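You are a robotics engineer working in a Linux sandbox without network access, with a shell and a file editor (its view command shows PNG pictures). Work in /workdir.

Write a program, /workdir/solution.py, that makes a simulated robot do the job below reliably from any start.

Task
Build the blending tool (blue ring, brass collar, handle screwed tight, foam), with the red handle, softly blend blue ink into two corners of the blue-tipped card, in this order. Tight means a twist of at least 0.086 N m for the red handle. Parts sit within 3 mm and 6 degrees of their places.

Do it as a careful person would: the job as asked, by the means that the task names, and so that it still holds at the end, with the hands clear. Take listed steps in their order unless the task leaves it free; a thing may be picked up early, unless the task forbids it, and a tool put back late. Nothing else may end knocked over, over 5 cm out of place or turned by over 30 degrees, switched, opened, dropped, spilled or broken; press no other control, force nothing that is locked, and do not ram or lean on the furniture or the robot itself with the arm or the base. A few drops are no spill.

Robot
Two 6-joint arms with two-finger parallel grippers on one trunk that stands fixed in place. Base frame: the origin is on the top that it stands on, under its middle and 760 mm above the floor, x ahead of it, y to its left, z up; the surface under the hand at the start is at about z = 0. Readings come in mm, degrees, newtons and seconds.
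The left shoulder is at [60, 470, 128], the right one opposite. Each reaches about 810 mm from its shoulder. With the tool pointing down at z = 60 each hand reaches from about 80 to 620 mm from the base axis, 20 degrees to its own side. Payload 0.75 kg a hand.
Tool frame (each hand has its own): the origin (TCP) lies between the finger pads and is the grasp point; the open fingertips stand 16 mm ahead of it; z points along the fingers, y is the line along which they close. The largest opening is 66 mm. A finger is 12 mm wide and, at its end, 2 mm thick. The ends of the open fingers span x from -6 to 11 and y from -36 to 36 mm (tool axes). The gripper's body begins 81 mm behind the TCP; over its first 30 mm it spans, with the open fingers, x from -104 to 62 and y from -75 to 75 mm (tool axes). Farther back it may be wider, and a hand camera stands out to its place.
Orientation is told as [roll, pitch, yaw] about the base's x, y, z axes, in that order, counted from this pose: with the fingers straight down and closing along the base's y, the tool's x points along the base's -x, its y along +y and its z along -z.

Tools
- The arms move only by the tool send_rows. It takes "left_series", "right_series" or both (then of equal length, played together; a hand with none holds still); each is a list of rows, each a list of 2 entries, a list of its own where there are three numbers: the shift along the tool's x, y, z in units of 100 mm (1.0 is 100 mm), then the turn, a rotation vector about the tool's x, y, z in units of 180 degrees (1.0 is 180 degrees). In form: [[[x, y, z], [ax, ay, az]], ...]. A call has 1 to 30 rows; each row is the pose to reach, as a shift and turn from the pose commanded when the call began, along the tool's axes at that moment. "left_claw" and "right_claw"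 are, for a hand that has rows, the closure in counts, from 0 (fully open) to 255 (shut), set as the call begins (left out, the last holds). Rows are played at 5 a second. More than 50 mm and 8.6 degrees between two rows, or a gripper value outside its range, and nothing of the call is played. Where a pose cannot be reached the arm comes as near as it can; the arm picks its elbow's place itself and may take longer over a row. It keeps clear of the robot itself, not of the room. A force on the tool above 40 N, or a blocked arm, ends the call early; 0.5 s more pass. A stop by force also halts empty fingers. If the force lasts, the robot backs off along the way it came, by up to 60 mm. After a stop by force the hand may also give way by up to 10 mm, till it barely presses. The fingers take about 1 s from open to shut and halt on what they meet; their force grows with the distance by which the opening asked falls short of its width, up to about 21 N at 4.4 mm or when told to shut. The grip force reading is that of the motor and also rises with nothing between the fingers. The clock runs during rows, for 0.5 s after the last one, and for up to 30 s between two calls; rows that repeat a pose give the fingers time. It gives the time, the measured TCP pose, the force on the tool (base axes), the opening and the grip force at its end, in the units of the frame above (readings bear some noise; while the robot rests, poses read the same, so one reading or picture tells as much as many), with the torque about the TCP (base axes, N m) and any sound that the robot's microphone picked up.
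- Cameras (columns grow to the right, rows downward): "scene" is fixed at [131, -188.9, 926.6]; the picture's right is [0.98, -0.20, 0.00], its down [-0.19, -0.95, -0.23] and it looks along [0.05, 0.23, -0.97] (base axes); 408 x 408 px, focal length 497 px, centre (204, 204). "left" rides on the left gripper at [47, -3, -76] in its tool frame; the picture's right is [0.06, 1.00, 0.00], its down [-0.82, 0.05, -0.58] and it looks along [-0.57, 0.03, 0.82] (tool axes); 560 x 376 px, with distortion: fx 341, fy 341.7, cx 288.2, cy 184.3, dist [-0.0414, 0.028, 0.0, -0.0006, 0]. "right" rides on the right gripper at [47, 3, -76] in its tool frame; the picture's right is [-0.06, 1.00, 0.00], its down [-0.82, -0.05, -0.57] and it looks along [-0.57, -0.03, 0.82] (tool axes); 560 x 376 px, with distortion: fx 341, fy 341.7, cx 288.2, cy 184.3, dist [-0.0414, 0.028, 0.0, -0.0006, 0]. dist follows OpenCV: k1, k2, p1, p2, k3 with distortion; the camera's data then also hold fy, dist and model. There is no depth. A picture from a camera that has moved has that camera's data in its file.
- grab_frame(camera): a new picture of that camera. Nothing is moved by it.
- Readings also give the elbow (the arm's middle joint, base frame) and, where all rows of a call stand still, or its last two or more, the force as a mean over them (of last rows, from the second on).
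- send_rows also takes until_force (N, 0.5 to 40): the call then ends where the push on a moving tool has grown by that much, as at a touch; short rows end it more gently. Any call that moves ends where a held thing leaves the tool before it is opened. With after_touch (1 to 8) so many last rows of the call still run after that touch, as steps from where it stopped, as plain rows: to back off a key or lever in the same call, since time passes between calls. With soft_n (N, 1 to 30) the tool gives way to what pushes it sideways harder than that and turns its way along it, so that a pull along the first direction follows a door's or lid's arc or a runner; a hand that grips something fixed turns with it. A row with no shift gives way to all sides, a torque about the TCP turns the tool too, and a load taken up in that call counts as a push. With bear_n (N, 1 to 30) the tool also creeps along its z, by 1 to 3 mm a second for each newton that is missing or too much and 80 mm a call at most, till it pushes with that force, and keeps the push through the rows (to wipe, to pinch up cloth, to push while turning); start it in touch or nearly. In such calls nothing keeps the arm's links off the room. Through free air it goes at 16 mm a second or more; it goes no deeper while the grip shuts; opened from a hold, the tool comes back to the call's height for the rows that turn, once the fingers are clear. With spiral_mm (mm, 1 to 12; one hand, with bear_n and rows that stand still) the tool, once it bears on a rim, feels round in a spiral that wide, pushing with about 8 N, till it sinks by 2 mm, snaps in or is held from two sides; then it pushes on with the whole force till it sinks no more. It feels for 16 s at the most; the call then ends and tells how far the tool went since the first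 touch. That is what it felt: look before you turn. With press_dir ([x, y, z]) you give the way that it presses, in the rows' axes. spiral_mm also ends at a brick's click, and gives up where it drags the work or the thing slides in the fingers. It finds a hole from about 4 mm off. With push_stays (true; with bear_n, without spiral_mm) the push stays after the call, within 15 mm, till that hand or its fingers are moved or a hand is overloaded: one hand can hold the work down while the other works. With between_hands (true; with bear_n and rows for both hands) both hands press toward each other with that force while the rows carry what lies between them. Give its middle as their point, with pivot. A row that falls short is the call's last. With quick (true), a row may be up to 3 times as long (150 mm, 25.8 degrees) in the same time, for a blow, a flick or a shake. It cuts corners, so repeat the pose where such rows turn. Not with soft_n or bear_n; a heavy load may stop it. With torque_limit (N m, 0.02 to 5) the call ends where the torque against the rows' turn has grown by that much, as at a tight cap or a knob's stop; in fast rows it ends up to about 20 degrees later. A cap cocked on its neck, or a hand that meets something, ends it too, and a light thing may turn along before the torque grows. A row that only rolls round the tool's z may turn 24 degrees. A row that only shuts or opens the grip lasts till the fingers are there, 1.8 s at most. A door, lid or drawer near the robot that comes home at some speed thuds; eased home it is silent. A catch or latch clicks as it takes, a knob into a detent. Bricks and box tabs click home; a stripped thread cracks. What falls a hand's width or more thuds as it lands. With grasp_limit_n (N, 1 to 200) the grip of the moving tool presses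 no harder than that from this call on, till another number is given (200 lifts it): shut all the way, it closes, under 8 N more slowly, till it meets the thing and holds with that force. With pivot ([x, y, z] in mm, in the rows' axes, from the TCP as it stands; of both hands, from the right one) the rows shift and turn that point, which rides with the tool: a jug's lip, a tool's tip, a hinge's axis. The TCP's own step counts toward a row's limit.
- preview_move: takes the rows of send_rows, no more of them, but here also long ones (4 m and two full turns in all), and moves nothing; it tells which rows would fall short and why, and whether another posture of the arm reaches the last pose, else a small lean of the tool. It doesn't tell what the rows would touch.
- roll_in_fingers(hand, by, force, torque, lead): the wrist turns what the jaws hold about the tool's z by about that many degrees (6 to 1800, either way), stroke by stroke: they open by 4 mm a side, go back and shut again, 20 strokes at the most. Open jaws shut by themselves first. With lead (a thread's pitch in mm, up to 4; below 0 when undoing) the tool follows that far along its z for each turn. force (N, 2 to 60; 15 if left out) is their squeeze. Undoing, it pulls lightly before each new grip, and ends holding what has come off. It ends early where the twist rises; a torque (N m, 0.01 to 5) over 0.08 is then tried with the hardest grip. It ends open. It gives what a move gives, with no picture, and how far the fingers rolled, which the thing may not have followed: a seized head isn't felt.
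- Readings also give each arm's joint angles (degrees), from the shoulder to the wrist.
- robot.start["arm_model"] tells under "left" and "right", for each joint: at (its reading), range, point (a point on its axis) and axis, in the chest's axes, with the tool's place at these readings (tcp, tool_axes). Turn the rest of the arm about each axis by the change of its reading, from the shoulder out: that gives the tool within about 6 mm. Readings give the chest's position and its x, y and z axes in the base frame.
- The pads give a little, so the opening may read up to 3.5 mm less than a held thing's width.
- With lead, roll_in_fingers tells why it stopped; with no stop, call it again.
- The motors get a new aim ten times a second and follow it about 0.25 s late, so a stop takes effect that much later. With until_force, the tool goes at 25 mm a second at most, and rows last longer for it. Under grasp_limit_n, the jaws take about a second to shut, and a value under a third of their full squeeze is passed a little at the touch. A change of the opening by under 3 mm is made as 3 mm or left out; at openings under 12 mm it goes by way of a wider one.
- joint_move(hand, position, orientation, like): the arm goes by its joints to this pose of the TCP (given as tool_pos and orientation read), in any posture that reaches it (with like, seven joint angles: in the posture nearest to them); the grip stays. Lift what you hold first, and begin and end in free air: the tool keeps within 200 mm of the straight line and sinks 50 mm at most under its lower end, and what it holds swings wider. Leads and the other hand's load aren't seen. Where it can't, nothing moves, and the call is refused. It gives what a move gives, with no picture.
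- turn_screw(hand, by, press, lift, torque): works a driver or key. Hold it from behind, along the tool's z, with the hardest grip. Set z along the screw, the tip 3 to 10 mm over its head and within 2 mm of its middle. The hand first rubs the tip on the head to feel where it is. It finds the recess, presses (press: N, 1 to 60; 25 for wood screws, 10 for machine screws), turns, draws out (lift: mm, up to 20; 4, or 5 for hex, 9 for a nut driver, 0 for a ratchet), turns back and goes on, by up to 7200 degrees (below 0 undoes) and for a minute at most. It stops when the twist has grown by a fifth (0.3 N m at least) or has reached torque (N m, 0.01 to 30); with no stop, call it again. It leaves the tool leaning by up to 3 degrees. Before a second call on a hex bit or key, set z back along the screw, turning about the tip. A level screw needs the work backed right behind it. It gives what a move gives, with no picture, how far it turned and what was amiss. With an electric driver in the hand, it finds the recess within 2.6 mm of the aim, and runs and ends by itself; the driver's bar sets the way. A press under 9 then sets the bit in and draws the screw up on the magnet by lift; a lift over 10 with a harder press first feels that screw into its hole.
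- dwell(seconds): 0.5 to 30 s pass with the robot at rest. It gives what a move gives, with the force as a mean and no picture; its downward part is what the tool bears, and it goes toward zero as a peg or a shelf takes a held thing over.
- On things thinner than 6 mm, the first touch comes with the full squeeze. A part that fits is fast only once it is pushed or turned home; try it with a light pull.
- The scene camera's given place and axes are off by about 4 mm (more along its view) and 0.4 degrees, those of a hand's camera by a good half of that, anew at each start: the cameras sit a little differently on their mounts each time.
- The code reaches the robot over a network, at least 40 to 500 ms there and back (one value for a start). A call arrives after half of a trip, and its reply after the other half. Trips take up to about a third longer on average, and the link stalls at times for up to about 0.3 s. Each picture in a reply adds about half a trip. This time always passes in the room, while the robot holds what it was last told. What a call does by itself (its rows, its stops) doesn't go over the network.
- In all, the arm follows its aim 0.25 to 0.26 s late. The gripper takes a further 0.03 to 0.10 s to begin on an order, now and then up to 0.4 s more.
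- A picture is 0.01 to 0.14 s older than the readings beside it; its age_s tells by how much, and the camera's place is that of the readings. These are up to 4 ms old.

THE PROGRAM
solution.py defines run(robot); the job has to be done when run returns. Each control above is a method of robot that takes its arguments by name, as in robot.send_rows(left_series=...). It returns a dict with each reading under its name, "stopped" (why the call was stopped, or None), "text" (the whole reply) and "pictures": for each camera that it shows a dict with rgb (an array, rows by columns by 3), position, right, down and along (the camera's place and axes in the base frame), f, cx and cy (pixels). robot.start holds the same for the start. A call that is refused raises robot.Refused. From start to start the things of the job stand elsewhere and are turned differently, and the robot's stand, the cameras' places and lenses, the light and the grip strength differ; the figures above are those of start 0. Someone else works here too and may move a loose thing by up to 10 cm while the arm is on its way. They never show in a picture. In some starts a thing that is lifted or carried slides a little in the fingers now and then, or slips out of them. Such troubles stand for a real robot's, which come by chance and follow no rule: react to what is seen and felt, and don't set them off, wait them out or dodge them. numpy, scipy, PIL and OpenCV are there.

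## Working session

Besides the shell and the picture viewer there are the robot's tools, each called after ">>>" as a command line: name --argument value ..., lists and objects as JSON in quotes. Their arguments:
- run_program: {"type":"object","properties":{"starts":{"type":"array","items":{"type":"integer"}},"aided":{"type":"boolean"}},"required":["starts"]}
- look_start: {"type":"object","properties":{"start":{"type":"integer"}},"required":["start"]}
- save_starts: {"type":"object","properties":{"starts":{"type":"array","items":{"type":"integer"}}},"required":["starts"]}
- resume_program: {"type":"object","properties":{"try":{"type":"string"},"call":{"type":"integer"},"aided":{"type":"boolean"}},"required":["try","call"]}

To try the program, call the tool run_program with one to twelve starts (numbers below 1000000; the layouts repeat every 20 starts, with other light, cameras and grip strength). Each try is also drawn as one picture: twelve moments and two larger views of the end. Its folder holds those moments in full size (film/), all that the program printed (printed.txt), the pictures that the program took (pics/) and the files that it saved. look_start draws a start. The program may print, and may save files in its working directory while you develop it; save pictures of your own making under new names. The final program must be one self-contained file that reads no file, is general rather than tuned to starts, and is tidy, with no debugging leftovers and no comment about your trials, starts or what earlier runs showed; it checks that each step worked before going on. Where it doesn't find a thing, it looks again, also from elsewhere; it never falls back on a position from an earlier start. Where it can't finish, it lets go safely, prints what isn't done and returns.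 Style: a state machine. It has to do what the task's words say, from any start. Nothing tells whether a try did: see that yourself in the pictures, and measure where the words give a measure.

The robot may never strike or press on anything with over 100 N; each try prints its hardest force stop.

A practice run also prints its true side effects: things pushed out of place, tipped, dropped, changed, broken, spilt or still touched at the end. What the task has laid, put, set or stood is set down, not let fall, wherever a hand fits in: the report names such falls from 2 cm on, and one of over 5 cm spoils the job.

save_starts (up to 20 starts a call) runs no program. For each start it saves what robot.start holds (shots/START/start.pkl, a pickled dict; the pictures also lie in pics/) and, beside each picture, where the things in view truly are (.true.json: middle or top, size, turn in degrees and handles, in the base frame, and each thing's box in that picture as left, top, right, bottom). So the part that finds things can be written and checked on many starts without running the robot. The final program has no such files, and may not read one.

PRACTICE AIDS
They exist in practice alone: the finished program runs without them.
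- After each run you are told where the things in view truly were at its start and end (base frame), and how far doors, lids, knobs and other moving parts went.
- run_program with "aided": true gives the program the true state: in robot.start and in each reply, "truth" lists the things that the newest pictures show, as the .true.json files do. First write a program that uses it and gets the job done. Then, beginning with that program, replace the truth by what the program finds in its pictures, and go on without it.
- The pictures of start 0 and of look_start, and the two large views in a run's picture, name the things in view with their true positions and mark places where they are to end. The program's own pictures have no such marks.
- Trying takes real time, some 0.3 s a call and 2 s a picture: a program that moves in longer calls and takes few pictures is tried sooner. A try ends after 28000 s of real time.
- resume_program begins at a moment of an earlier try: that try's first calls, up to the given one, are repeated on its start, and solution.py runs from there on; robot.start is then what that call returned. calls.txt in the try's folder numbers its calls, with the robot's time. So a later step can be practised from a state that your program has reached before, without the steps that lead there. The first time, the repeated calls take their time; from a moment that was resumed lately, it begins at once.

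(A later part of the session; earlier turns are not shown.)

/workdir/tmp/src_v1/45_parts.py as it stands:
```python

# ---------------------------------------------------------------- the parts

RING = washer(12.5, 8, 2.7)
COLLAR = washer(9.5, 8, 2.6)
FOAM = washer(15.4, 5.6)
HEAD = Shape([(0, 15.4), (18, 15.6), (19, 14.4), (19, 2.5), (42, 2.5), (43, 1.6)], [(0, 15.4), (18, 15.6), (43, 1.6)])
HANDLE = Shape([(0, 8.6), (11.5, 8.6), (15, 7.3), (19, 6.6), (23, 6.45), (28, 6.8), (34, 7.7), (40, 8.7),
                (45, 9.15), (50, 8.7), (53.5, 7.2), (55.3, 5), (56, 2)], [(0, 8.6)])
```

```bash
cd /workdir && cat src/80_job.py dev/ck.py dev/mk.sh
```

```text
# ---------------------------------------------------------------- the job

class State(enum.Enum):
    CALIBRATE = "measuring the arms"
    SURVEY = "finding the things"
    INSPECT = "checking the tool"
    RING = "the blue ring"
    COLLAR = "the brass collar"
    STAND = "standing the handle up"
    SCREW = "screwing the handle on"
    TIGHTEN = "tightening the handle"
    FOAM = "the foam"
    HAND_OVER = "passing the tool to the left hand"
    INK = "inking the foam"
    BLEND = "blending two corners"
    PUT_AWAY = "putting the tool down"
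    DONE = "done"
    GIVE_UP = "giving up"


class Job:
    """The state machine. Each state is a method of the same name that returns the next state."""
    MOST_FAILURES = 7
    # Yaw, lean, sideways tip and distance of the calibration's views, for the right hand.
    CALIBRATION_VIEWS = [(0, -10, 0, 230), (30, 0, 0, 220), (-45, -15, 0, 220), (105, 5, 0, 225), (-75, -15, 0, 210),
                         (45, -10, 28, 230), (55, 0, -28, 240), (0, 25, 0, 260)]
    # Place and yaw of the views over each hand's side of the table, and of further ones for a wider search.
    SURVEY_VIEWS = {"right": [(290, 10, -85), (150, -135, 0), (290, -290, 90), (430, -135, 180)],
                    "left": [(290, 50, 80), (170, 230, 0), (280, 400, -90)]}
    WIDER_VIEWS = {"right": [(300, -200, -90), (290, -330, 0), (290, -100, 20), (300, -60, 130), (280, -260, 170)],
                   "left": [(300, 250, 90), (290, 300, 0), (290, 100, -20), (300, 60, -130), (300, 260, -170)]}

    def __init__(self, robot):
        self.robot, self.room = robot, Room()
        self.left, self.right = Hand(robot, "left", self.room), Hand(robot, "right", self.room)
        self.calibration = Calibration([self.left, self.right])
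        self.state, self.failures, self.visits = State.CALIBRATE, collections.Counter(), collections.Counter()
        self.overview = {}
        self.stack, self.turns, self.tight = HEAD, 0, False
        self.brush = None

    def run(self):
        while self.state not in (State.DONE, State.GIVE_UP):
            mark(self)
            self.visits[self.state] += 1
            try:
                self.state = getattr(self, self.state.name.lower())()
            except (Trouble, self.robot.Refused) as trouble:
                print(f"Trouble with {self.state.value}: {trouble}")
                self.state = self.recover()
        self.finish()

    def recover(self):
        """Empty and raise the hands, and tell where to go on."""
        self.failures[self.state] += 1
        if not self.secure() or self.failures[self.state] >= self.MOST_FAILURES:
            return State.GIVE_UP
        return self.state if self.state in (State.CALIBRATE, State.SURVEY) else State.INSPECT

    def secure(self):
        for _ in range(4):
            try:
                for hand in sorted((self.left, self.right), key=lambda hand: hand.grip is not None):
                    self.empty(hand)
                return True
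            except (Trouble, self.robot.Refused) as trouble:
                print(f"Trouble with emptying the hands: {trouble}")
        return False

    def empty(self, hand):
        hand.read(self.robot.dwell(seconds=0.5))
        if hand.grip and hand.width < hand.grip.width / 2:
            self.room.fits[hand.grip.part] = Fit(at_height(hand.pose()[0], 0))
            hand.grip = None
        if hand.grip:
            self.use(hand).lift(30)
            hand.put_down(unsure=35.0 if hand.grip.part.shape.height > 50 else 8.0)
        elif not hand.parked:
            hand.open(max(34.0, hand.width + 10))
            if hand.pose()[0][2] < 150:
                hand.back_off(50)

    def finish(self):
        for hand in (self.left, self.right):
            try:
                hand.park()
            except (Trouble, self.robot.Refused) as trouble:
                print(f"Could not park the {hand.hand} hand: {trouble}")
        print("The job is done." if self.state is State.DONE else "Not done.")

    # ------------------------------------------------------------ finding things

    def use(self, hand):
        """Make room for one hand by parking the other."""
        (self.left if hand is self.right else self.right).park()
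        return hand

    def look_around(self, hand, places):
        self.use(hand)
        if not hand.grip and hand.width < 60:
            hand.open(66)
        shots = []
        for x, y, yaw in places:
            hand.travel(hand.within_reach(np.array([x, y, 220.0]), tool_pose(yaw, -10)), tool_pose(yaw, -10))
            shots.append(hand.shoot())
        return shots

    def nearest_hand(self, point):
        return self.right if norm((point - self.right.shoulder)[:2]) < 590 else self.left

    def examine(self, parts, point, attempt=0, hand=None):
        """Look closely at a place; the one of these parts that lies near it, with its fit, or None."""
        hand = self.use(hand or self.nearest_hand(point))
        if not hand.grip and hand.width < 50:
            hand.open(66)
        shots = hand.look_at(point, max(part.shape.height for part in parts), attempt)
        found = [(fit, part) for part in parts for fit in part.find(shots, point, 120)[:1]]
        fit, part = max(found, key=lambda entry: entry[0].support, default=(Fit(point), None))
        trace("examine", point, [(part.name, fit.foot, round(fit.tilt), round(float(fit.support), 2)) for fit, part in found], fits=part and (shots, part, fit))
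        if fit.support < 0.4:
            return None
        for other in parts:
            self.room.fits.pop(other, None)
        self.room.note(part, fit)
        return part, fit

    def locate(self, parts, hand=None):
        """Find one of these parts: first where it was last, then all over the table."""
        known = [part.middle(self.room.fits[part]) for part in parts if part in self.room.fits]
        searches = [(self.right, self.SURVEY_VIEWS), (self.left, self.SURVEY_VIEWS),
                    (self.right, self.WIDER_VIEWS), (self.left, self.WIDER_VIEWS)]
        for attempt in range(len(searches) + 1):
            for point in known:
                for again in range(3):
                    found = self.examine(parts, point, attempt + again, hand)
                    if not found:
                        break
                    part, fit = found
                    if fit.support > 0.55 and norm((part.middle(fit) - point)[:2]) < 25:
                        return found
                    point = part.middle(fit)
            if attempt < len(searches) and hand in (None, searches[attempt][0]):
                searcher, views = searches[attempt]
                shots = self.look_around(searcher, views[searcher.hand])
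                fits = [(fit.support, part.middle(fit)) for part in parts for fit in part.find(shots, WORK_MIDDLE, 700)[:2]]
                known = [point for support, point in sorted(fits, key=lambda entry: -entry[0])[:2] if support > 0.3]
        raise Trouble(f"the {parts[0].name} is not to be found")

    def find_slab(self, slab, shots):
        """Enter the place of a slab if the shots show it; of several cards, the one with a blue corner."""
        places = slab.find(shots)
        if slab is CARD:
            tints = {place: np.nan_to_num(corner_tints(shots, place)).max() for place in places}
            places = sorted((place for place in places if tints[place] > 0.06), key=tints.get, reverse=True)
        if places:
            self.room.note_slab(places[0])
        return bool(places)

    # ------------------------------------------------------------ the states

    def calibrate(self):
        """Fit each arm's errors to the grain of the table, and bring both arms into one frame."""
        shift = 25.0 * self.failures[State.CALIBRATE]
        for hand in (self.right, self.left):
            self.use(hand)
            agreed = []
            for yaw, lean, tip, distance in self.CALIBRATION_VIEWS:
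                yaw, tip = -hand.side * yaw, -hand.side * tip
                R = turn(heading(yaw) * math.radians(tip)) @ tool_pose(yaw, lean)
                hand.move(hand.view_pose(np.array([270, (60 + shift) * hand.side, 0]), R, distance, 22), R)
                agreed.append(self.calibration.add(View(hand.snap(), hand, hand.q.copy())))
            self.overview[hand.hand] = []
            for x, y, yaw in self.SURVEY_VIEWS[hand.hand]:
                hand.move([x, y, 220], tool_pose(yaw, -10))
                self.overview[hand.hand].append(View(hand.snap(), hand, hand.q.copy()))
                agreed.append(self.calibration.add(self.overview[hand.hand][-1]))
            trace(hand.hand, np.array(agreed, int), np.degrees(hand.error[6:12]))
            if sum(agreed) < 8:
                raise Trouble(f"the {hand.hand} camera's views do not agree")
        if not self.calibration.join():
            raise Trouble("the two cameras' views do not agree")
        return State.SURVEY

    def survey(self):
        """Chart the table, and note roughly where the job's things lie."""
        shots = {hand: [Shot(view.picture, view.arm, view.q, 66) for view in views] for hand, views in self.overview.items()}
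        everything = [Shot(view.picture, view.arm, view.q, 66) for view in self.calibration.views]
        self.room.chart(everything)
        for slab, hand in ((FELT, self.right), (CARD, self.left), (PAD, self.left)):
            if not self.find_slab(slab, shots[hand.hand]):
                shots[hand.hand] += self.look_around(hand, self.WIDER_VIEWS[hand.hand])
                self.room.chart(everything + shots["left"] + shots["right"])
                if not self.find_slab(slab, shots[hand.hand]):
                    raise Trouble(f"the {slab.name} is not to be found")
        for place in list(self.room.places.values()):
            self.room.note_slab(place)
        for part in (HEAD, RING, COLLAR, HANDLE, FOAM):
            for fit in part.find(shots["right"], WORK_MIDDLE, 700)[:1]:
                self.room.note(part, fit)
        trace({part.name: fit.foot for part, fit in self.room.fits.items()})
        self.calibration = self.overview = None
        return State.INSPECT

    def inspect(self):
        """See how far the tool is built, and go on from there."""
        step = STACKS.index(self.stack)
        self.stack, fit = self.locate(STACKS[max(step, 3):step + 2] if self.tight else STACKS[max(step - 1, 0):min(step + 2, 4)])
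        if fit.tilt > 1:
            self.stand_up(self.stack, fit)
            return State.INSPECT
        if self.stack is WITH_HANDLE:
            return State.FOAM if self.tight else State.SCREW
        return {HEAD: State.RING, WITH_RING: State.COLLAR, WITH_COLLAR: State.STAND, WITH_FOAM: State.HAND_OVER}[self.stack]

    def ring(self):
        return self.add_washer(RING, HEAD_TOP)

    def collar(self):
        return self.add_washer(COLLAR, RING_TOP)

    def add_washer(self, part, seat):
        """Take a washer, laying it flat first if need be, and lower it over the stud."""
        hand = self.right
        for _ in range(4):
            fit = self.locate([part])[1]
            holder = self.pick(part, fit, disc_grasps(part, fit), 14.0, 2 * part.shape.radius + np.array([-4, 1]))
            if holder.grip.axis[2] > 0:
                holder.grip.foot, holder.grip.axis = holder.grip.foot + part.shape.height * holder.grip.axis, -holder.grip.axis
            holder.lift(25)
            if holder is hand and angle_between(hand.grip.axis, -UP) < 20:
                break
            holder.put_down(also=hand)
        else:
            raise Trouble(f"the {part.name} does not lie flat")
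        self.onto_stud(0.0, seat)
        self.room.fits.pop(self.stack)
        hand.let_go(hand.width + 11)
        self.stack = STACKS[STACKS.index(self.stack) + 1]
        self.room.fits[self.stack] = Fit(at_height(self.room.fits.pop(part).foot, 0))
        return State.INSPECT

    def pick(self, part, fit, options, stand_off, widths, hands=None):
        """Take a part with the first hand that has a grasp for it."""
        options = list(options)
        for hand in hands or (self.right, self.left):
            grasp = hand.choose_grasp(part, options)
            if grasp:
                self.use(hand).take(part, fit, grasp, stand_off, widths)
                return hand
        raise Trouble(f"there is no room to grasp the {part.name}")

    def onto_stud(self, roll, seat):
        """Lower the part in the right hand over the stud, down to the height `seat` over the head's foot."""
        hand, stack = self.right, self.room.fits[self.stack]
        for attempt in range(8):
            def goal(height):
                return stack.at(height) - R @ hand.grip.foot
            R = self.stud_axes(stack, roll)
            if attempt == 0 or hand.miss(goal(STUD_TOP + 8), R)[0] > 5:
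                hand.travel(goal(STUD_TOP + 28), R)
            else:
                hand.move(goal(STUD_TOP + 28), R, step=7)
            shot = hand.shoot(hide_load=False)
            hand.check_grip(shot)
            shot.hide(hand.grip.part.shape.skin(hand.grip.fit(*shot.tool), 1.0))
            seen = refine([shot], self.stack.shape, stack, (3, 2, 1.5, 1, 0.7, 0.5), (3, 0.05, 0.01))
            trace("stud", seen.foot - stack.foot, seen.support, fits=(shot, self.stack, seen))
            if seen.support < 0.45 or norm(seen.foot - stack.foot) > 4:
                stack = self.locate([self.stack], hand)[1]
                continue
            stack = Fit((stack.foot + seen.foot) / 2 if attempt == 0 and norm(seen.foot - stack.foot) < 1.2 else seen.foot)
            R = hand.grip.upright(R)
            hand.move(goal(STUD_TOP + 7), R, step=8)
            hand.move(goal(STUD_TOP + 1.5), R, step=3)
            ok = hand.settle(goal(STUD_TOP + 1.5), R, 0.35, 1.0, hand.grip.foot)
            trace("over", ok, np.array(hand.miss(goal(STUD_TOP + 1.5), R, hand.grip.foot)))
            hand.sink(goal(STUD_TOP - 7), R)
            height = hand.grip.fit(*hand.pose()).foot[2] - stack.foot[2]
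            trace("height", height, np.array(hand.miss(goal(height), R, hand.grip.foot)))
            if height < STUD_TOP - 3.2:
                if seat < STUD_TOP - 8:
                    hand.follow(hand.line(goal(seat + 4), R, 3), free=False)
                    hand.sink(goal(seat - 2), R, 2.0)
                    height = hand.grip.fit(*hand.pose()).foot[2] - stack.foot[2]
                    trace("seat", height)
                self.room.fits[self.stack] = stack
                return
        raise Trouble(f"the {hand.grip.part.name} does not go over the stud")

    def stud_axes(self, stack, roll):
        """The right tool's axes over the stud: roomy, and with the last joint near `roll`."""
        hand, scored = self.right, []
        for change in range(0, 181, 20):
            for angle in {roll + change, roll - change}:
                if abs(angle) < 165:
                    R = hand.grip.upright(hand.rolled(stack.at(100), tool_pose(0), angle))
                    p = stack.at(RING_TOP) - R @ hand.grip.foot
                    scored.append((self.room.ease(hand.body(p, R), self.stack) - change / 20, R))
        return max(scored, key=lambda entry: entry[0])[1]

    def stand_up(self, part, fit):
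        """Take the lying handle or tool aslant, and stand it on a free spot."""
        hand = self.pick(part, fit, lying_grasps(part, fit), 25.0, (11, 20))
        hand.lift(40)
        hand.check_grip(hand.shoot(hide_load=False))
        hand.put_down(also=self.right if part is not WITH_FOAM else None)

    def take_upright(self, part, fit, hands):
        return self.pick(part, fit, upright_grasps(part, fit), 62.0, (15.0, 18.5), hands)

    def stand(self):
        """Stand the handle up, take it again from above, and set it on the stud."""
        for _ in range(4):
            fit = self.locate([HANDLE])[1]
            if fit.tilt < 1:
                break
            self.stand_up(HANDLE, fit)
        else:
            raise Trouble("the red handle does not stand")
        hand = self.take_upright(HANDLE, fit, None)
        hand.lift(20)
        if hand is self.left:
            hand.put_down(also=self.right)
            return State.STAND
        self.onto_stud(-160.0, STUD_TOP - 5)
        self.turns = 0
        return State.SCREW

    def screw(self):
        """Turn the handle down the stud, stroke by stroke, with the head standing on the table."""
        hand = self.right
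        if not hand.grip:
            self.take_upright(WITH_HANDLE, self.room.fits[WITH_HANDLE], [hand])
        self.room.fits.pop(WITH_COLLAR, None)
        self.stack, p = WITH_HANDLE, hand.pose()[0]
        foot = at_height(hand.grip.fit(*hand.pose()).foot, self.room.level(p))
        self.room.fits[WITH_HANDLE], hand.grip = Fit(foot), None
        while self.turns < SCREW_TURNS:
            if hand.q[5] > math.radians(-120):
                hand.relax()
                hand.open(30)
                R = hand.rolled(p, tool_pose(0), -160)
                p = ferrule_point(WITH_HANDLE, Fit(foot)) + max(0.0, 3 - 0.8 * self.turns) * UP
                hand.move(p, R, degrees=22)
                hand.settle(p, R, 0.6, 1.5, tries=3)
                hand.shut()
                if not 15 < hand.width < 18.5:
                    raise Trouble("the fingers did not close on the handle as they should")
                hand.follow([hand.solve(hand.pose()[0] - 3 * UP, R, hand.q)], free=False, rest=1)
            stroke = 160 - math.degrees(hand.aim[5])
            hand.send([hand.aim + ROLL * stroke], 1)
            self.turns += stroke / 360
            trace("stroke", self.turns, hand.pose()[0] - foot, hand.width)
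        hand.relax()
        hand.open(34)
        hand.back_off(62)
        return State.TIGHTEN

    def tighten(self):
        """The left hand holds the head in the air while the right one turns the handle home."""
        left, right = self.left, self.right
        fit = self.locate([WITH_HANDLE], right)[1]
        self.take_upright(WITH_HANDLE, fit, [right])
        right.lift(25)
        shot = right.shoot(hide_load=False)
        stayed = refine([shot], WITH_COLLAR.shape, fit, (1, 0.7, 0.5), (0.5, 0.05, 0.01))
        trace("stayed", stayed.support)
        right.check_grip(shot)
        holding = tool_pose(60, -60)
        up = holding[:, 0]
        R = right.rolled(MEETING + 47 * up, turn_onto(UP, up) @ tool_pose(0), -40)
        right.travel(MEETING - 9.5 * up - R @ right.grip.foot, R)
        idle = self.twist()
        right.send([right.aim - ROLL * 75])
        self.hold_head(holding)
        for _ in range(6):
            twist = self.twist() - idle
            trace("twist", twist, right.width, left.width)
            if twist >= TIGHT:
                break
            grip = right.grip
            right.open(30)
            right.send([right.aim - ROLL * 75])
            right.shut()
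            right.grip = grip
        right.send([right.aim - ROLL * 2], 1)
        left.open(52)
        left.back_off(110)
        self.tight = True
        self.use(right).put_down(near=self.room.fits[FOAM].foot, unsure=8.0)
        return State.INSPECT

    def twist(self):
        """Roll the right wrist onward in steps; the mean torque against the last of them."""
        readings = []
        for _ in range(15):
            self.right.send([self.right.aim + ROLL * 5], 0)
            reply = self.right.reply
            readings.append(-read_rotation(reply["right_orientation"])[:, 2] @ reply["right_moment"])
        trace(np.array(readings))
        return np.mean(readings[-8:])

    def hold_head(self, R):
        """Close the left fingers on the head of the tool that hangs in the right hand."""
        left, shots = self.left, []
        left.open(52)
        left.travel(MEETING - 110 * R[:, 2], R)
        shots.append(left.shoot())
        left.move(MEETING - 55 * R[:, 2], R)
        shots.append(left.shoot())
        guess = self.right.grip.fit(*self.right.pose())
        fits = [refine(shots, WITH_COLLAR.shape, Fit(guess.at(-slid), guess.axis), (5, 3, 2, 1.5, 1, 0.7, 0.5), (5, 5, 3))
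                for slid in (0, 8, 16, 24)]
        fit = max(fits, key=lambda fit: fit.support)
        trace("head seen", fit.foot - guess.foot, fit.axis - guess.axis, [round(float(f.support), 2) for f in fits], fits=(shots, WITH_COLLAR, fit))
        if fit.support < 0.4:
            raise Trouble("the head does not hang under the handle")
        R = turn_onto(R[:, 0], fit.axis) @ R
        p = fit.at(9.5) - R @ [3, 0, 8]
        for place in (p - 25 * R[:, 2], p):
            left.move(place, R, step=10)
            left.settle(place, R, 0.7, 0.8, tries=5)
        left.shut()
        if not 27 < left.width < 32:
            raise Trouble("the left fingers did not close on the head as they should")

    def foam(self):
        """Press the head onto the foam disc, which clings to it."""
        hand, tool = self.right, self.room.fits[WITH_HANDLE]
        disc = self.locate([FOAM], hand)[1]
        self.take_upright(WITH_HANDLE, tool, [hand])
        hand.check_grip(hand.shoot(hide_load=False))
        hand.lift(20)
        R = self.stud_axes(disc, math.degrees(hand.q[5]))
        for _ in range(3):
            def goal(height):
                return disc.at(FOAM_THICKNESS + height) - R @ hand.grip.foot
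            hand.travel(goal(40), R)
            shot = hand.shoot(hide_load=False)
            hand.check_grip(shot)
            shot.hide(hand.grip.part.shape.skin(hand.grip.fit(*shot.tool), 1.0))
            seen = refine([shot], FOAM.shape, disc, (3, 2, 1.5, 1, 0.7, 0.5), (1, 0.05, 0.01))
            trace("foam seen", seen.foot - disc.foot, seen.support, fits=(shot, FOAM, seen))
            if seen.support > 0.25 and norm(seen.foot - disc.foot) < 2:
                break
            disc = self.locate([FOAM], hand)[1]
        else:
            raise Trouble("the foam is not under the head")
        hand.move(goal(10), R, step=8)
        hand.move(goal(3), R, step=3)
        hand.settle(goal(3), R, 0.5, 1.5, hand.grip.foot)
        touched = hand.sink(goal(-8), R)
        trace("foam touch", touched, np.array(hand.miss(goal(0), R, hand.grip.foot)))
        hand.follow([hand.solve(hand.pose()[0] - 6 * UP, R, hand.q)], free=False)
        hand.lift(30)
        del self.room.fits[FOAM]
        hand.grip = Grip(WITH_FOAM, Fit(hand.grip.fit(*hand.pose()).at(-FOAM_THICKNESS)), hand.pose(), hand.width)
        self.stack = WITH_FOAM
        hand.put_down(near=MEETING, also=self.left)
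        return State.INSPECT

    def hand_over(self):
        """The left hand, which reaches the pad and the card, takes the finished tool."""
        return State.DONE


WORK_MIDDLE, MEETING = np.array([270.0, -100.0, 0.0]), np.array([290.0, -10.0, 140.0])
SCREW_TURNS, TIGHT = 5.2, 0.086


def run(robot):
    Job(robot).run()


import pickle, time, os
np.set_printoptions(precision=2,suppress=True,linewidth=250,legacy='1.25')
RESUME=None
ROBOT=None
class Rec:
    """dev wrapper: logs every call"""
    def __init__(s,robot):
        s._r=robot; s.start=robot.start; s.Refused=robot.Refused; s.log=[]; s.n=0; s.T={}; s.t=0; s.eat(robot.start)
    def eat(s,o):
        s.t=o.get('time_s',s.t)
        for t in o.get('truth',[]): s.T[t['name']]=t
    def __getattr__(s,name):
        f=getattr(s._r,name)
        def g(**kw):
            s.n+=1; o=f(**kw); s.eat(o); return o
        return g
CONST={k:v for k,v in list(globals().items()) if isinstance(v,(Part,Slab))}
class Pk(pickle.Pickler):
    def persistent_id(s,o):
        if isinstance(o,Rec): return 'robot'
        if isinstance(o,(Part,Slab)): return [k for k,v in CONST.items() if v is o][0]
        if isinstance(o,State): return 'State.'+o.name
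    def reducer_override(s,o):
        if isinstance(o,type) or type(o).__name__ not in globals() or not isinstance(globals()[type(o).__name__],type) or isinstance(o,Rotation): return NotImplemented
        return (dict,(),None,None,iter([('__cls__',type(o).__name__),('d',{k:v for k,v in o.__dict__.items() if k not in('grain','maps','image','free','colour','foreign')})]))
def revive(o,memo):
    if isinstance(o,dict) and '__cls__' in o:
        if id(o) not in memo:
            c=globals()[o['__cls__']]; x=memo[id(o)]=c.__new__(c)
            x.__dict__.update({k:revive(v,memo) for k,v in o['d'].items()})
            if c is View: x.grain=None
            if c is Room: x.foreign=None
            if c is Shot: x.prepare()
        return memo[id(o)]
    if isinstance(o,collections.Counter): return o
    if isinstance(o,dict): return {k:revive(v,memo) for k,v in o.items()}
    if isinstance(o,(list,tuple)): return type(o)(revive(v,memo) for v in o)
    return o
def dump(name,o): Pk(open(name,'wb')).dump(o)
def load(name,robot=None):
    u=type('U',(pickle.Unpickler,),{'persistent_load':lambda s,p:robot if p=='robot' else eval(p)})(open(name,'rb')); raw=u.load(); return revive(raw,{})
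def show(a): return '%.2f'%a if isinstance(a,(float,np.floating)) else str(a).replace('array','')
LOG=[]
def trace(*a,fits=None):
    line=' '.join(map(show,a))
    if fits and ROBOT: line+=f' #{len(ROBOT.log)}'; ROBOT.log.append((line,fits))
    LOG.append(line)
    if ROBOT: open('trace.txt','a').write(line+'\n')
    elif os.environ.get('TRACE'): print(line)
def mark(job):
    r=job.robot
    T=' '.join(f"{k[-4:]}{np.array(r.T[k]['centre'],int).tolist()}t{r.T[k]['tilt']}y{r.T[k]['yaw']:.0f}".replace(' ','') for k in('wooden head','blue ring','brass collar','red handle','fresh foam disc') if k in r.T)
    trace(f'== {job.state.name} call {r.n} t{r.t:.0f}',T)
    if job.state not in(State.CALIBRATE,State.SURVEY): dump(f'ck{r.n}.pkl',(r.n,r.T,job))
_print=print
def print(*a):
    _print(*a)
    if ROBOT: trace('!!',*a)
def run(robot):
    global ROBOT
    ROBOT=robot=Rec(robot)
    try:
        if RESUME:
            robot.n,T,job=load('/workdir/runs/'+RESUME+'.pkl',robot); robot.T={**T,**robot.T}
        else: job=Job(robot)
        job.run(); trace('== end call',robot.n)
    finally: dump('log.pkl',robot.log)
cd /workdir; cat src/*.py dev/ck.py dev/viz.py > dev/s.py
cat src/*.py dev/ck.py > solution.py
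if [ -n "$1" ]; then echo "RESUME='$1'" >> solution.py; fi
if [ -n "$2" ]; then cat $2 >> solution.py; fi
python -m py_compile solution.py; python -m pyflakes solution.py 2>/dev/null | grep -v "redefinition\|imported but"
```

```bash
cd /workdir && cat src/40_fit.py src/45_parts.py
```

```text
# ---------------------------------------------------------------- fitting turned parts to pictures

# Brightness, red over green and green over blue, as logarithms and counted from the table's.
COLOURS = {"table": ((-0.75, 0.31), (-0.16, 0.45), (-0.25, 0.17)), "felt": ((-0.3, 0.6), (-0.5, -0.31), (-0.19, -0.02)),
           "blue": ((-0.8, 1.0), (-0.65, -0.15), (-1.3, -0.42)), "brass": ((-1.2, 1.2), (-0.25, 0.25), (0.3, 1.6)),
           "wood": ((0.27, 0.95), (-0.15, 0.02), (-0.01, 0.2)), "red": ((-1.2, 0.6), (0.5, 2.0), (-0.4, 0.2)),
           "grey": ((-0.8, -0.05), (-0.3, -0.15), (-0.32, -0.15)), "black": ((-2.5, -0.35), (-0.4, -0.1), (-0.45, -0.09)),
           "white": ((0.6, 2.0), (-0.45, -0.1), (-0.8, -0.04))}
FINGER = ((17.5, (-4.5, 9.5), (-0.5, 3.5)), (-8, (-14, 15), (0, 16)), (-35, (-25, 20), (0, 28)), (-55, (-25, 20), (0, 36)))


class Shape:
    """A turned part: its outline from foot to top, and the circles that show as edges, as (height, radius)."""

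    def __init__(self, outline, rims):
        self.outline, self.rims = np.array(outline, float), rims
        self.radius, self.height = self.outline[:, 1].max(), self.outline[-1, 0]

    def pierced(self, points, ways, axis):
        """Which rays, from points counted from the foot, run through the part."""
        spots = points[:, None] + np.geomspace(1.0, 90.0, 22)[:, None] * ways[:, None]
        h = spots @ axis
        r = np.sqrt(np.maximum((spots ** 2).sum(-1) - h * h, 0))
        below, above = (np.interp(h + d, *self.outline.T, left=0, right=0) for d in (-0.15, 0.15))
        return (r < np.minimum(below, above) - 0.2).any(1)

    def contour(self, fit, eye, silhouette=False):
        """Points of the edges seen from the eye, the way each runs, and the way out of the part."""
        axis, view = fit.axis, eye - fit.foot
        across = view - (view @ axis) * axis
        reach = max(norm(across), 1e-6)
        e1 = across / reach if reach > 1e-6 else unit(np.cross(axis, [0.6, 0.8, 0]))
        e2 = np.cross(axis, e1)
        points, runs, outs = [], [], []
        for height, radius in self.rims:
            count = 36 if radius > 5 else 12
            phi = (np.arange(count) + 0.5) * 2 * math.pi / count
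            radial = np.outer(np.cos(phi), e1) + np.outer(np.sin(phi), e2)
            points.append(height * axis + radius * radial)
            runs.append(np.cross(axis, radial))
            outs.append(radial + (axis if height else -axis))
        for (h0, r0), (h1, r1) in zip(self.outline[:-1], self.outline[1:]):
            length = math.hypot(h1 - h0, r1 - r0)
            n_radial, n_axial = (h1 - h0) / length, (r0 - r1) / length
            count = max(1, round(length / 2.5)) if n_radial > 0.1 else 0
            for t in (np.arange(count) + 0.5) / max(count, 1):
                h, r = h0 + t * (h1 - h0), r0 + t * (r1 - r0)
                cos = (r * n_radial - n_axial * (view @ axis - h)) / (n_radial * reach)
                if abs(cos) < 0.98:
                    radial = cos * e1 + np.outer([1, -1], math.sqrt(1 - cos * cos) * e2)
                    normal = n_radial * radial + n_axial * axis
                    points.append(h * axis + r * radial)
                    runs.append(np.cross(normal, (view - points[-1]) / norm(view)))
                    outs.append(normal)
        points, runs, outs = np.concatenate(points), np.concatenate(runs), np.concatenate(outs)
        ways = (view - points) / np.linalg.norm(view - points, axis=1, keepdims=True)
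        seen = ~self.pierced(points, ways, axis)
        if silhouette:
            seen &= ~self.pierced(points, -ways, axis)
        return fit.foot + points[seen], runs[seen], outs[seen]

    def skin(self, fit, margin=0.0):
        """Points all over the part's surface."""
        across = unit(np.cross(fit.axis, [0.6, 0.8, 0.001]))
        radial = np.array([turn(fit.axis * k * math.pi / 6) @ across for k in range(12)])
        return np.concatenate([fit.at(h) + (r + margin) * radial for h, r in self.outline])

    def distance(self, fit, points):
        """The least distance of the points from the part, below 0 if one lies inside."""
        d = points - fit.foot
        h = d @ fit.axis
        r = np.sqrt(np.maximum((d * d).sum(1) - h * h, 0))
        return min(gap_of(r - max(r0, r1), np.maximum(h0 - h, h - h1)).min()
                   for (h0, r0), (h1, r1) in zip(self.outline[:-1], self.outline[1:]) if h1 > h0)

    def under(self, other, seat):
        """The shape of this part with another one sitting on it at the height `seat`."""
        top = seat + other.height
        outline = [p for p in self.outline if p[0] < seat] + [(seat, self.outline[self.outline[:, 0] == seat, 1].max())]
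        outline += list(other.outline + [seat, 0])
        if self.height > top:
            outline += [(top, np.interp(top, *self.outline.T))] + [p for p in self.outline if p[0] > top]
        return Shape(outline, self.rims + [(h + seat, r) for h, r in other.rims])


def washer(radius, height, hole=0.0):
    holes = [(0, hole), (height, hole)] if hole else []
    return Shape([(0, radius), (height, radius)], [(0, radius), (height, radius)] + holes)


class Shot(Camera):
    """A hand camera's picture; knows which of its pixels the fingers hide."""

    def __init__(self, picture, arm, q, width):
        super().__init__(picture, *arm.camera_pose(q))
        self.tool, self.width = arm.pose(q), width
        self.prepare()

    def prepare(self):
        self.image = blur(self.rgb.astype(np.float32), 0.7)
        self.colour = (log_colour(self.image) - table_colour(self.rgb)).astype(np.float32)
        self.free = np.ones(self.rgb.shape[:2], np.float32)
        self.maps = {}
        p, R = self.tool
        for side in (-1, 1):
            self.hide([p + R @ (x, side * (self.width / 2 + y), z) for z, xs, ys in FINGER for x in xs for y in ys])

    def hide(self, points):
        outline = cv2.convexHull(self.project(points).astype(np.int32))
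        cv2.fillConvexPoly(self.free, outline, 0)
        cv2.polylines(self.free, [outline], True, 0, 5)

    def shows(self, points):
        uv = self.project(np.atleast_2d(points))
        return self.inside(uv, 3) & (sample(self.free, uv) > 0.5)

    def likeness(self, colour):
        """For each pixel, from 0 to 1, how well it has that colour."""
        if colour not in self.maps:
            low, high = np.float32(COLOURS[colour]).T
            inside = np.minimum(self.colour - low, high - self.colour) / np.float32([0.2, 0.06, 0.08])
            self.maps[colour] = np.clip(0.5 + inside, 0, 1).min(-1)
            if colour == "red":
                self.maps[colour] = np.clip((self.image[..., 0] - self.image[..., 1]) / (0.45 * self.image.sum(-1) + 5), 0, 1)
        return self.maps[colour]


class Fit:
    """Where a part lies: the middle of its foot, its axis, and the share of its edges that the pictures confirm."""

    def __init__(self, foot, axis=UP, support=0.0):
        self.foot, self.axis, self.support = np.array(foot, float), unit(axis), support

    def at(self, height):
        return self.foot + height * self.axis

    @property
    def tilt(self):
        return angle_between(self.axis, UP * (1 if self.axis[2] >= 0 else -1))


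def outline_in(shot, shape, fit, silhouette):
    """The contour's points, their pixels, and the way out of the part in the picture."""
    points, runs, outs = shape.contour(fit, shot.p, silhouette)
    uv = shot.project(points)
    along = shot.project(points + 0.1 * runs) - uv
    normal = np.stack([along[:, 1], -along[:, 0]], -1) / (np.linalg.norm(along, axis=1, keepdims=True) + 1e-9)
    return points, uv, normal * np.where(((shot.project(points + 0.1 * outs) - uv) * normal).sum(1) < 0, -1, 1)[:, None]


def edge_offsets(shot, uv, normal, window, colour):
    """How many pixels off each contour point the picture's edge lies, and how clear that edge is."""
    steps = np.arange(-window - 1.5, window + 1.6, 0.5)
    lines = uv[:, None] + steps[:, None] * normal[:, None]
    if colour:
        profile = sample(shot.likeness(colour), lines)
        slope = np.maximum(profile[:, :-2] - profile[:, 2:], 0) / 0.1
    else:
        profile = sample(shot.image, lines)
        slope = np.linalg.norm(profile[:, 2:] - profile[:, :-2], axis=-1) / (6 + 0.01 * profile[:, 1:-1].sum(-1))
    slope *= sample(shot.free, lines)[:, 1:-1]
    steps = steps[1:-1]
    peaks = (slope[:, 1:-1] >= slope[:, :-2]) & (slope[:, 1:-1] > slope[:, 2:])
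    best = 1 + np.argmax(peaks * np.sqrt(slope[:, 1:-1]) * np.exp(-0.7 * (steps[1:-1] / window) ** 2), axis=1)
    k = np.arange(len(best))
    offset = steps[best] + 0.5 * np.clip(peak_offset(slope[k, best - 1], slope[k, best], slope[k, best + 1]), -1, 1)
    return offset, np.clip(slope[k, best] - 0.3, 0, 1) * peaks[k, best - 1]


def refine(shots, shape, fit, windows, spread, colour=None):
    """Move a fit onto the edges in the shots, or onto the border of a colour.

    `windows` are the search widths of the rounds (mm); `spread` is how far the fit may stray
    from the start: sideways and in height (mm), and in tilt (degrees).
    """
    start, fit = fit, Fit(fit.foot, fit.axis)
    prior = 1 / np.array([spread[0], spread[0], spread[1]] + [math.radians(spread[2])] * 3) ** 2
    for window in windows:
        H = np.diag(prior)
        g = prior * np.r_[start.foot - fit.foot, np.cross(fit.axis, start.axis)]
        agree, seen, total = 0.0, 0, 0
        for shot in shots:
            points, uv, normal = outline_in(shot, shape, fit, bool(colour))
            shown = shot.shows(points)
            seen, total = seen + shown.sum(), total + len(points)
            if not shown.any():
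                continue
            points, uv, normal = points[shown], uv[shown], normal[shown]
            pixels = max(2.0, window * shot.scale(fit.foot))
            offset, strength = edge_offsets(shot, uv, normal, pixels, colour)
            shift = np.stack([((shot.project(points + 0.1 * e) - uv) * normal).sum(1) * 10 for e in np.eye(3)], -1)
            J = np.c_[shift, np.cross(points - fit.foot, shift)]
            weight = strength / (1 + (offset / (0.35 * pixels)) ** 2) / max(1.0, 0.3 * pixels) ** 2
            H, g = H + J.T @ (J * weight[:, None]), g + J.T @ (weight * offset)
            agree += (strength * np.exp(-0.5 * (offset / (0.5 + 0.25 * shot.scale(fit.foot))) ** 2)).sum()
        step = np.linalg.solve(H, g)
        fit = Fit(fit.foot + step[:3], turn(step[3:]) @ fit.axis, agree / max(seen, 0.5 * total, 1))
    return fit


def scan(shots, shape, fit, reach, colour=None):
    """Slide a fit sideways, by up to `reach` mm, to where its contour lies best on the pictures' edges."""
    step = 2.0 if colour else 1.0
    ticks = np.arange(-(reach // step), reach // step + 1) * step
    shifts = np.array([(x, y, 0.0) for x in ticks for y in ticks if math.hypot(x, y) <= reach])
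    score = np.zeros(len(shifts))
    for shot in shots:
        points, _, normal = outline_in(shot, shape, fit, bool(colour))
        spots = shot.project(points + shifts[:, None])
        if colour:
            inner, outer = (sample(shot.likeness(colour), spots + side * 2 * shot.scale(fit.foot) * normal) for side in (-1, 1))
            slope = inner - outer
        else:
            inner, outer = (sample(shot.image, spots + side * 1.2 * normal) for side in (-1, 1))
            slope = np.linalg.norm(outer - inner, axis=-1) / (12 + 0.02 * (outer + inner).sum(-1))
        score += (np.minimum(slope, 1) * sample(shot.free, spots) * shot.inside(spots, 2)).mean(1) / len(shots)
    return Fit(fit.foot + shifts[np.argmax(score)], fit.axis, score.max())


# ---------------------------------------------------------------- the parts, and finding them

class Part:
    """A thing to look for.

    `patches` are circles on it (height, radius) that show its colour. Each of `rests` is a way to
    lie: its tilt, and the level of the coloured spot over the table and over the part's foot.
    """

    def __init__(self, name, shape, colour, patches, rests):
        self.name, self.shape, self.colour, self.patches, self.rests = name, shape, colour, patches, rests
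        self.border = colour if name == "red handle" else None

    def middle(self, fit):
        return fit.at(self.shape.height / 2)

    def poses(self, spot):
        for tilt, level, height in self.rests:
            if level == spot[2]:
                turns = [0] if not tilt else range(0, 360, 15 if self.shape.height > 30 else 45)
                for yaw in turns:
                    axis = math.cos(math.radians(tilt)) * UP + math.sin(math.radians(tilt)) * heading(yaw)
                    yield Fit(spot - height * axis, axis)

    def tint(self, shots, fit):
        """How well the part's colour shows where the fit puts it; glare may spoil it in some of the shots."""
        points = Shape(self.patches, []).skin(fit)
        shares = [sample(shot.likeness(self.colour), shot.project(points))[shot.shows(points)] for shot in shots]
        shares = [share.mean() for share in shares if len(share) >= len(points) / 3] or [0.0]
        return (max(shares) + np.mean(shares)) / 2

    def fit(self, shots, pose, windows=(2, 1.5, 1, 0.7, 0.5, 0.5)):
        """Refine a pose; a part that turns out to stand upright is held to that."""
        fit = refine(shots, self.shape, pose, windows, (6, 6, 25 if pose.tilt > 1 else 0.01), self.border)
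        if pose.tilt > 1 and fit.tilt < 9:
            upright = Fit(self.middle(fit) - UP * self.shape.height / 2)
            fit = refine(shots, self.shape, upright, windows[-3:], (3, 3, 0.01), self.border)
        return fit

    def merit(self, shots, fit):
        lowest = self.shape.skin(fit)[:, 2].min()
        tint = min(1.0, self.tint(shots, fit) / (0.4 if self.colour == "brass" else 0.75))
        afloat = self in STACKS and min(abs(lowest), abs(lowest - BOARD_TOP)) > 2.2
        return (fit.support * (0.3 + 0.7 * tint ** 2) * (0.95 if fit.tilt > 1 else 1.0) * (0.7 if afloat else 1.0)
                * (lowest > -3.0))

    def spots(self, shots, near, reach):
        """Places where the part's colour shows in a patch of about its size."""
        found = []
        for level in {rest[1] for rest in self.rests}:
            share = top_view(shots, self.colour, level)[0]
            sigma = 0.6 * self.shape.radius / CELL
            score = (blur(share, sigma) - blur(share, 2.5 * sigma)) * (np.linalg.norm(GRID - near[:2], axis=-1) < reach)
            peaks = (score == cv2.dilate(score, np.ones((13, 13)))) & (score > 0.06)
            found += [(score[y, x], at_height(GRID[y, x], level)) for y, x in np.argwhere(peaks)]
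        return [spot for _, spot in sorted(found, key=lambda entry: -entry[0])[:6]]

    def find(self, shots, near, reach):
        """Fits of the part within `reach` mm of a place, the likeliest first."""
        fits = []
        for spot in self.spots(shots, near, reach) + [at_height(near, self.rests[0][1])]:
            views = sorted((shot for shot in shots if shot.shows(spot)[0]), key=lambda shot: norm(shot.p - spot))[:3]
            poses = [scan(views, self.shape, pose, 12 if self.border else 7, self.border) for pose in self.poses(spot)]
            for pose in sorted(poses, key=lambda pose: -pose.support - 0.1 * (pose.tilt < 1))[:4] if views else []:
                fit = self.fit(views, pose)
                fits.append(Fit(fit.foot, fit.axis, self.merit(views, fit) * (1.0 if len(views) > 1 else 0.8)))
        return sorted(fits, key=lambda fit: -fit.support)


def top_view(shots, colour, level):
    """The share of the shots in which each cell of a level has that colour, and how many show it."""
    points = np.dstack([GRID, np.full(GRID_SHAPE, level)])
    total, count = np.zeros((2,) + GRID_SHAPE, np.float32)
    for shot in shots:
        uv = shot.project(points)
        shown = shot.inside(uv, 2) * sample(shot.free, uv) * (np.linalg.norm(points - shot.p, axis=-1) < 2.2 * shot.p[2])
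        total, count = total + shown * sample(shot.likeness(colour), uv), count + shown
    return (total / np.maximum(count, 1)).astype(np.float32), count


HEAD_TOP, RING_TOP, COLLAR_TOP, STUD_TOP, FOAM_THICKNESS, BOARD_TOP = 19.0, 27.0, 35.0, 43.0, 5.6, 9.0
HEAD_SHAPE = Shape([(0, 15.4), (18, 15.6), (19, 14.4), (19, 2.5), (42, 2.5), (43, 1.6)], [(0, 15.4), (18, 15.6), (43, 1.6)])
HANDLE_SHAPE = Shape([(0, 8.6), (11.5, 8.6), (15, 7.3), (19, 6.6), (23, 6.45), (28, 6.8), (34, 7.7), (40, 8.7),
                      (45, 9.15), (50, 8.7), (53.5, 7.2), (55.3, 5), (56, 2)], [(0, 8.6)])

RING = Part("blue ring", washer(12.5, 8, 2.7), "blue", [(4, 7)], [(0, 11, 7), (35, 11, 4), (90, 11, 4)])
COLLAR = Part("brass collar", washer(9.5, 8, 2.6), "brass", [(4, 4.5)], [(0, 9, 7), (35, 9, 4), (90, 9, 4)])
HANDLE = Part("red handle", HANDLE_SHAPE, "red", [(4, 4), (22, 3), (45, 4)], [(90, 12, 36), (0, 45, 45)])
FOAM = Part("foam", washer(15.4, FOAM_THICKNESS), "grey", [(FOAM_THICKNESS, 8)], [(0, 14, 5)])
HEAD = Part("wooden head", HEAD_SHAPE, "wood", [(19, 10)], [(0, 19, 19)])
WITH_RING = Part("head with the ring", HEAD.shape.under(RING.shape, HEAD_TOP), "blue", [(27, 7)], [(0, 27, 27)])
WITH_COLLAR = Part("head with the collar", WITH_RING.shape.under(COLLAR.shape, RING_TOP), "brass", [(35, 6.5)], [(0, 35, 35)])
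WITH_HANDLE = Part("tool", WITH_COLLAR.shape.under(HANDLE.shape, COLLAR_TOP), "red", [(42, 4), (80, 4)], [(0, 80, 80), (99, 12, 70)])
WITH_FOAM = Part("tool with the foam", FOAM.shape.under(WITH_HANDLE.shape, FOAM_THICKNESS), "red", [(48, 4), (85, 4)],
                 [(0, 85, 85), (99, 12, 76)])
STACKS = [HEAD, WITH_RING, WITH_COLLAR, WITH_HANDLE, WITH_FOAM]
```

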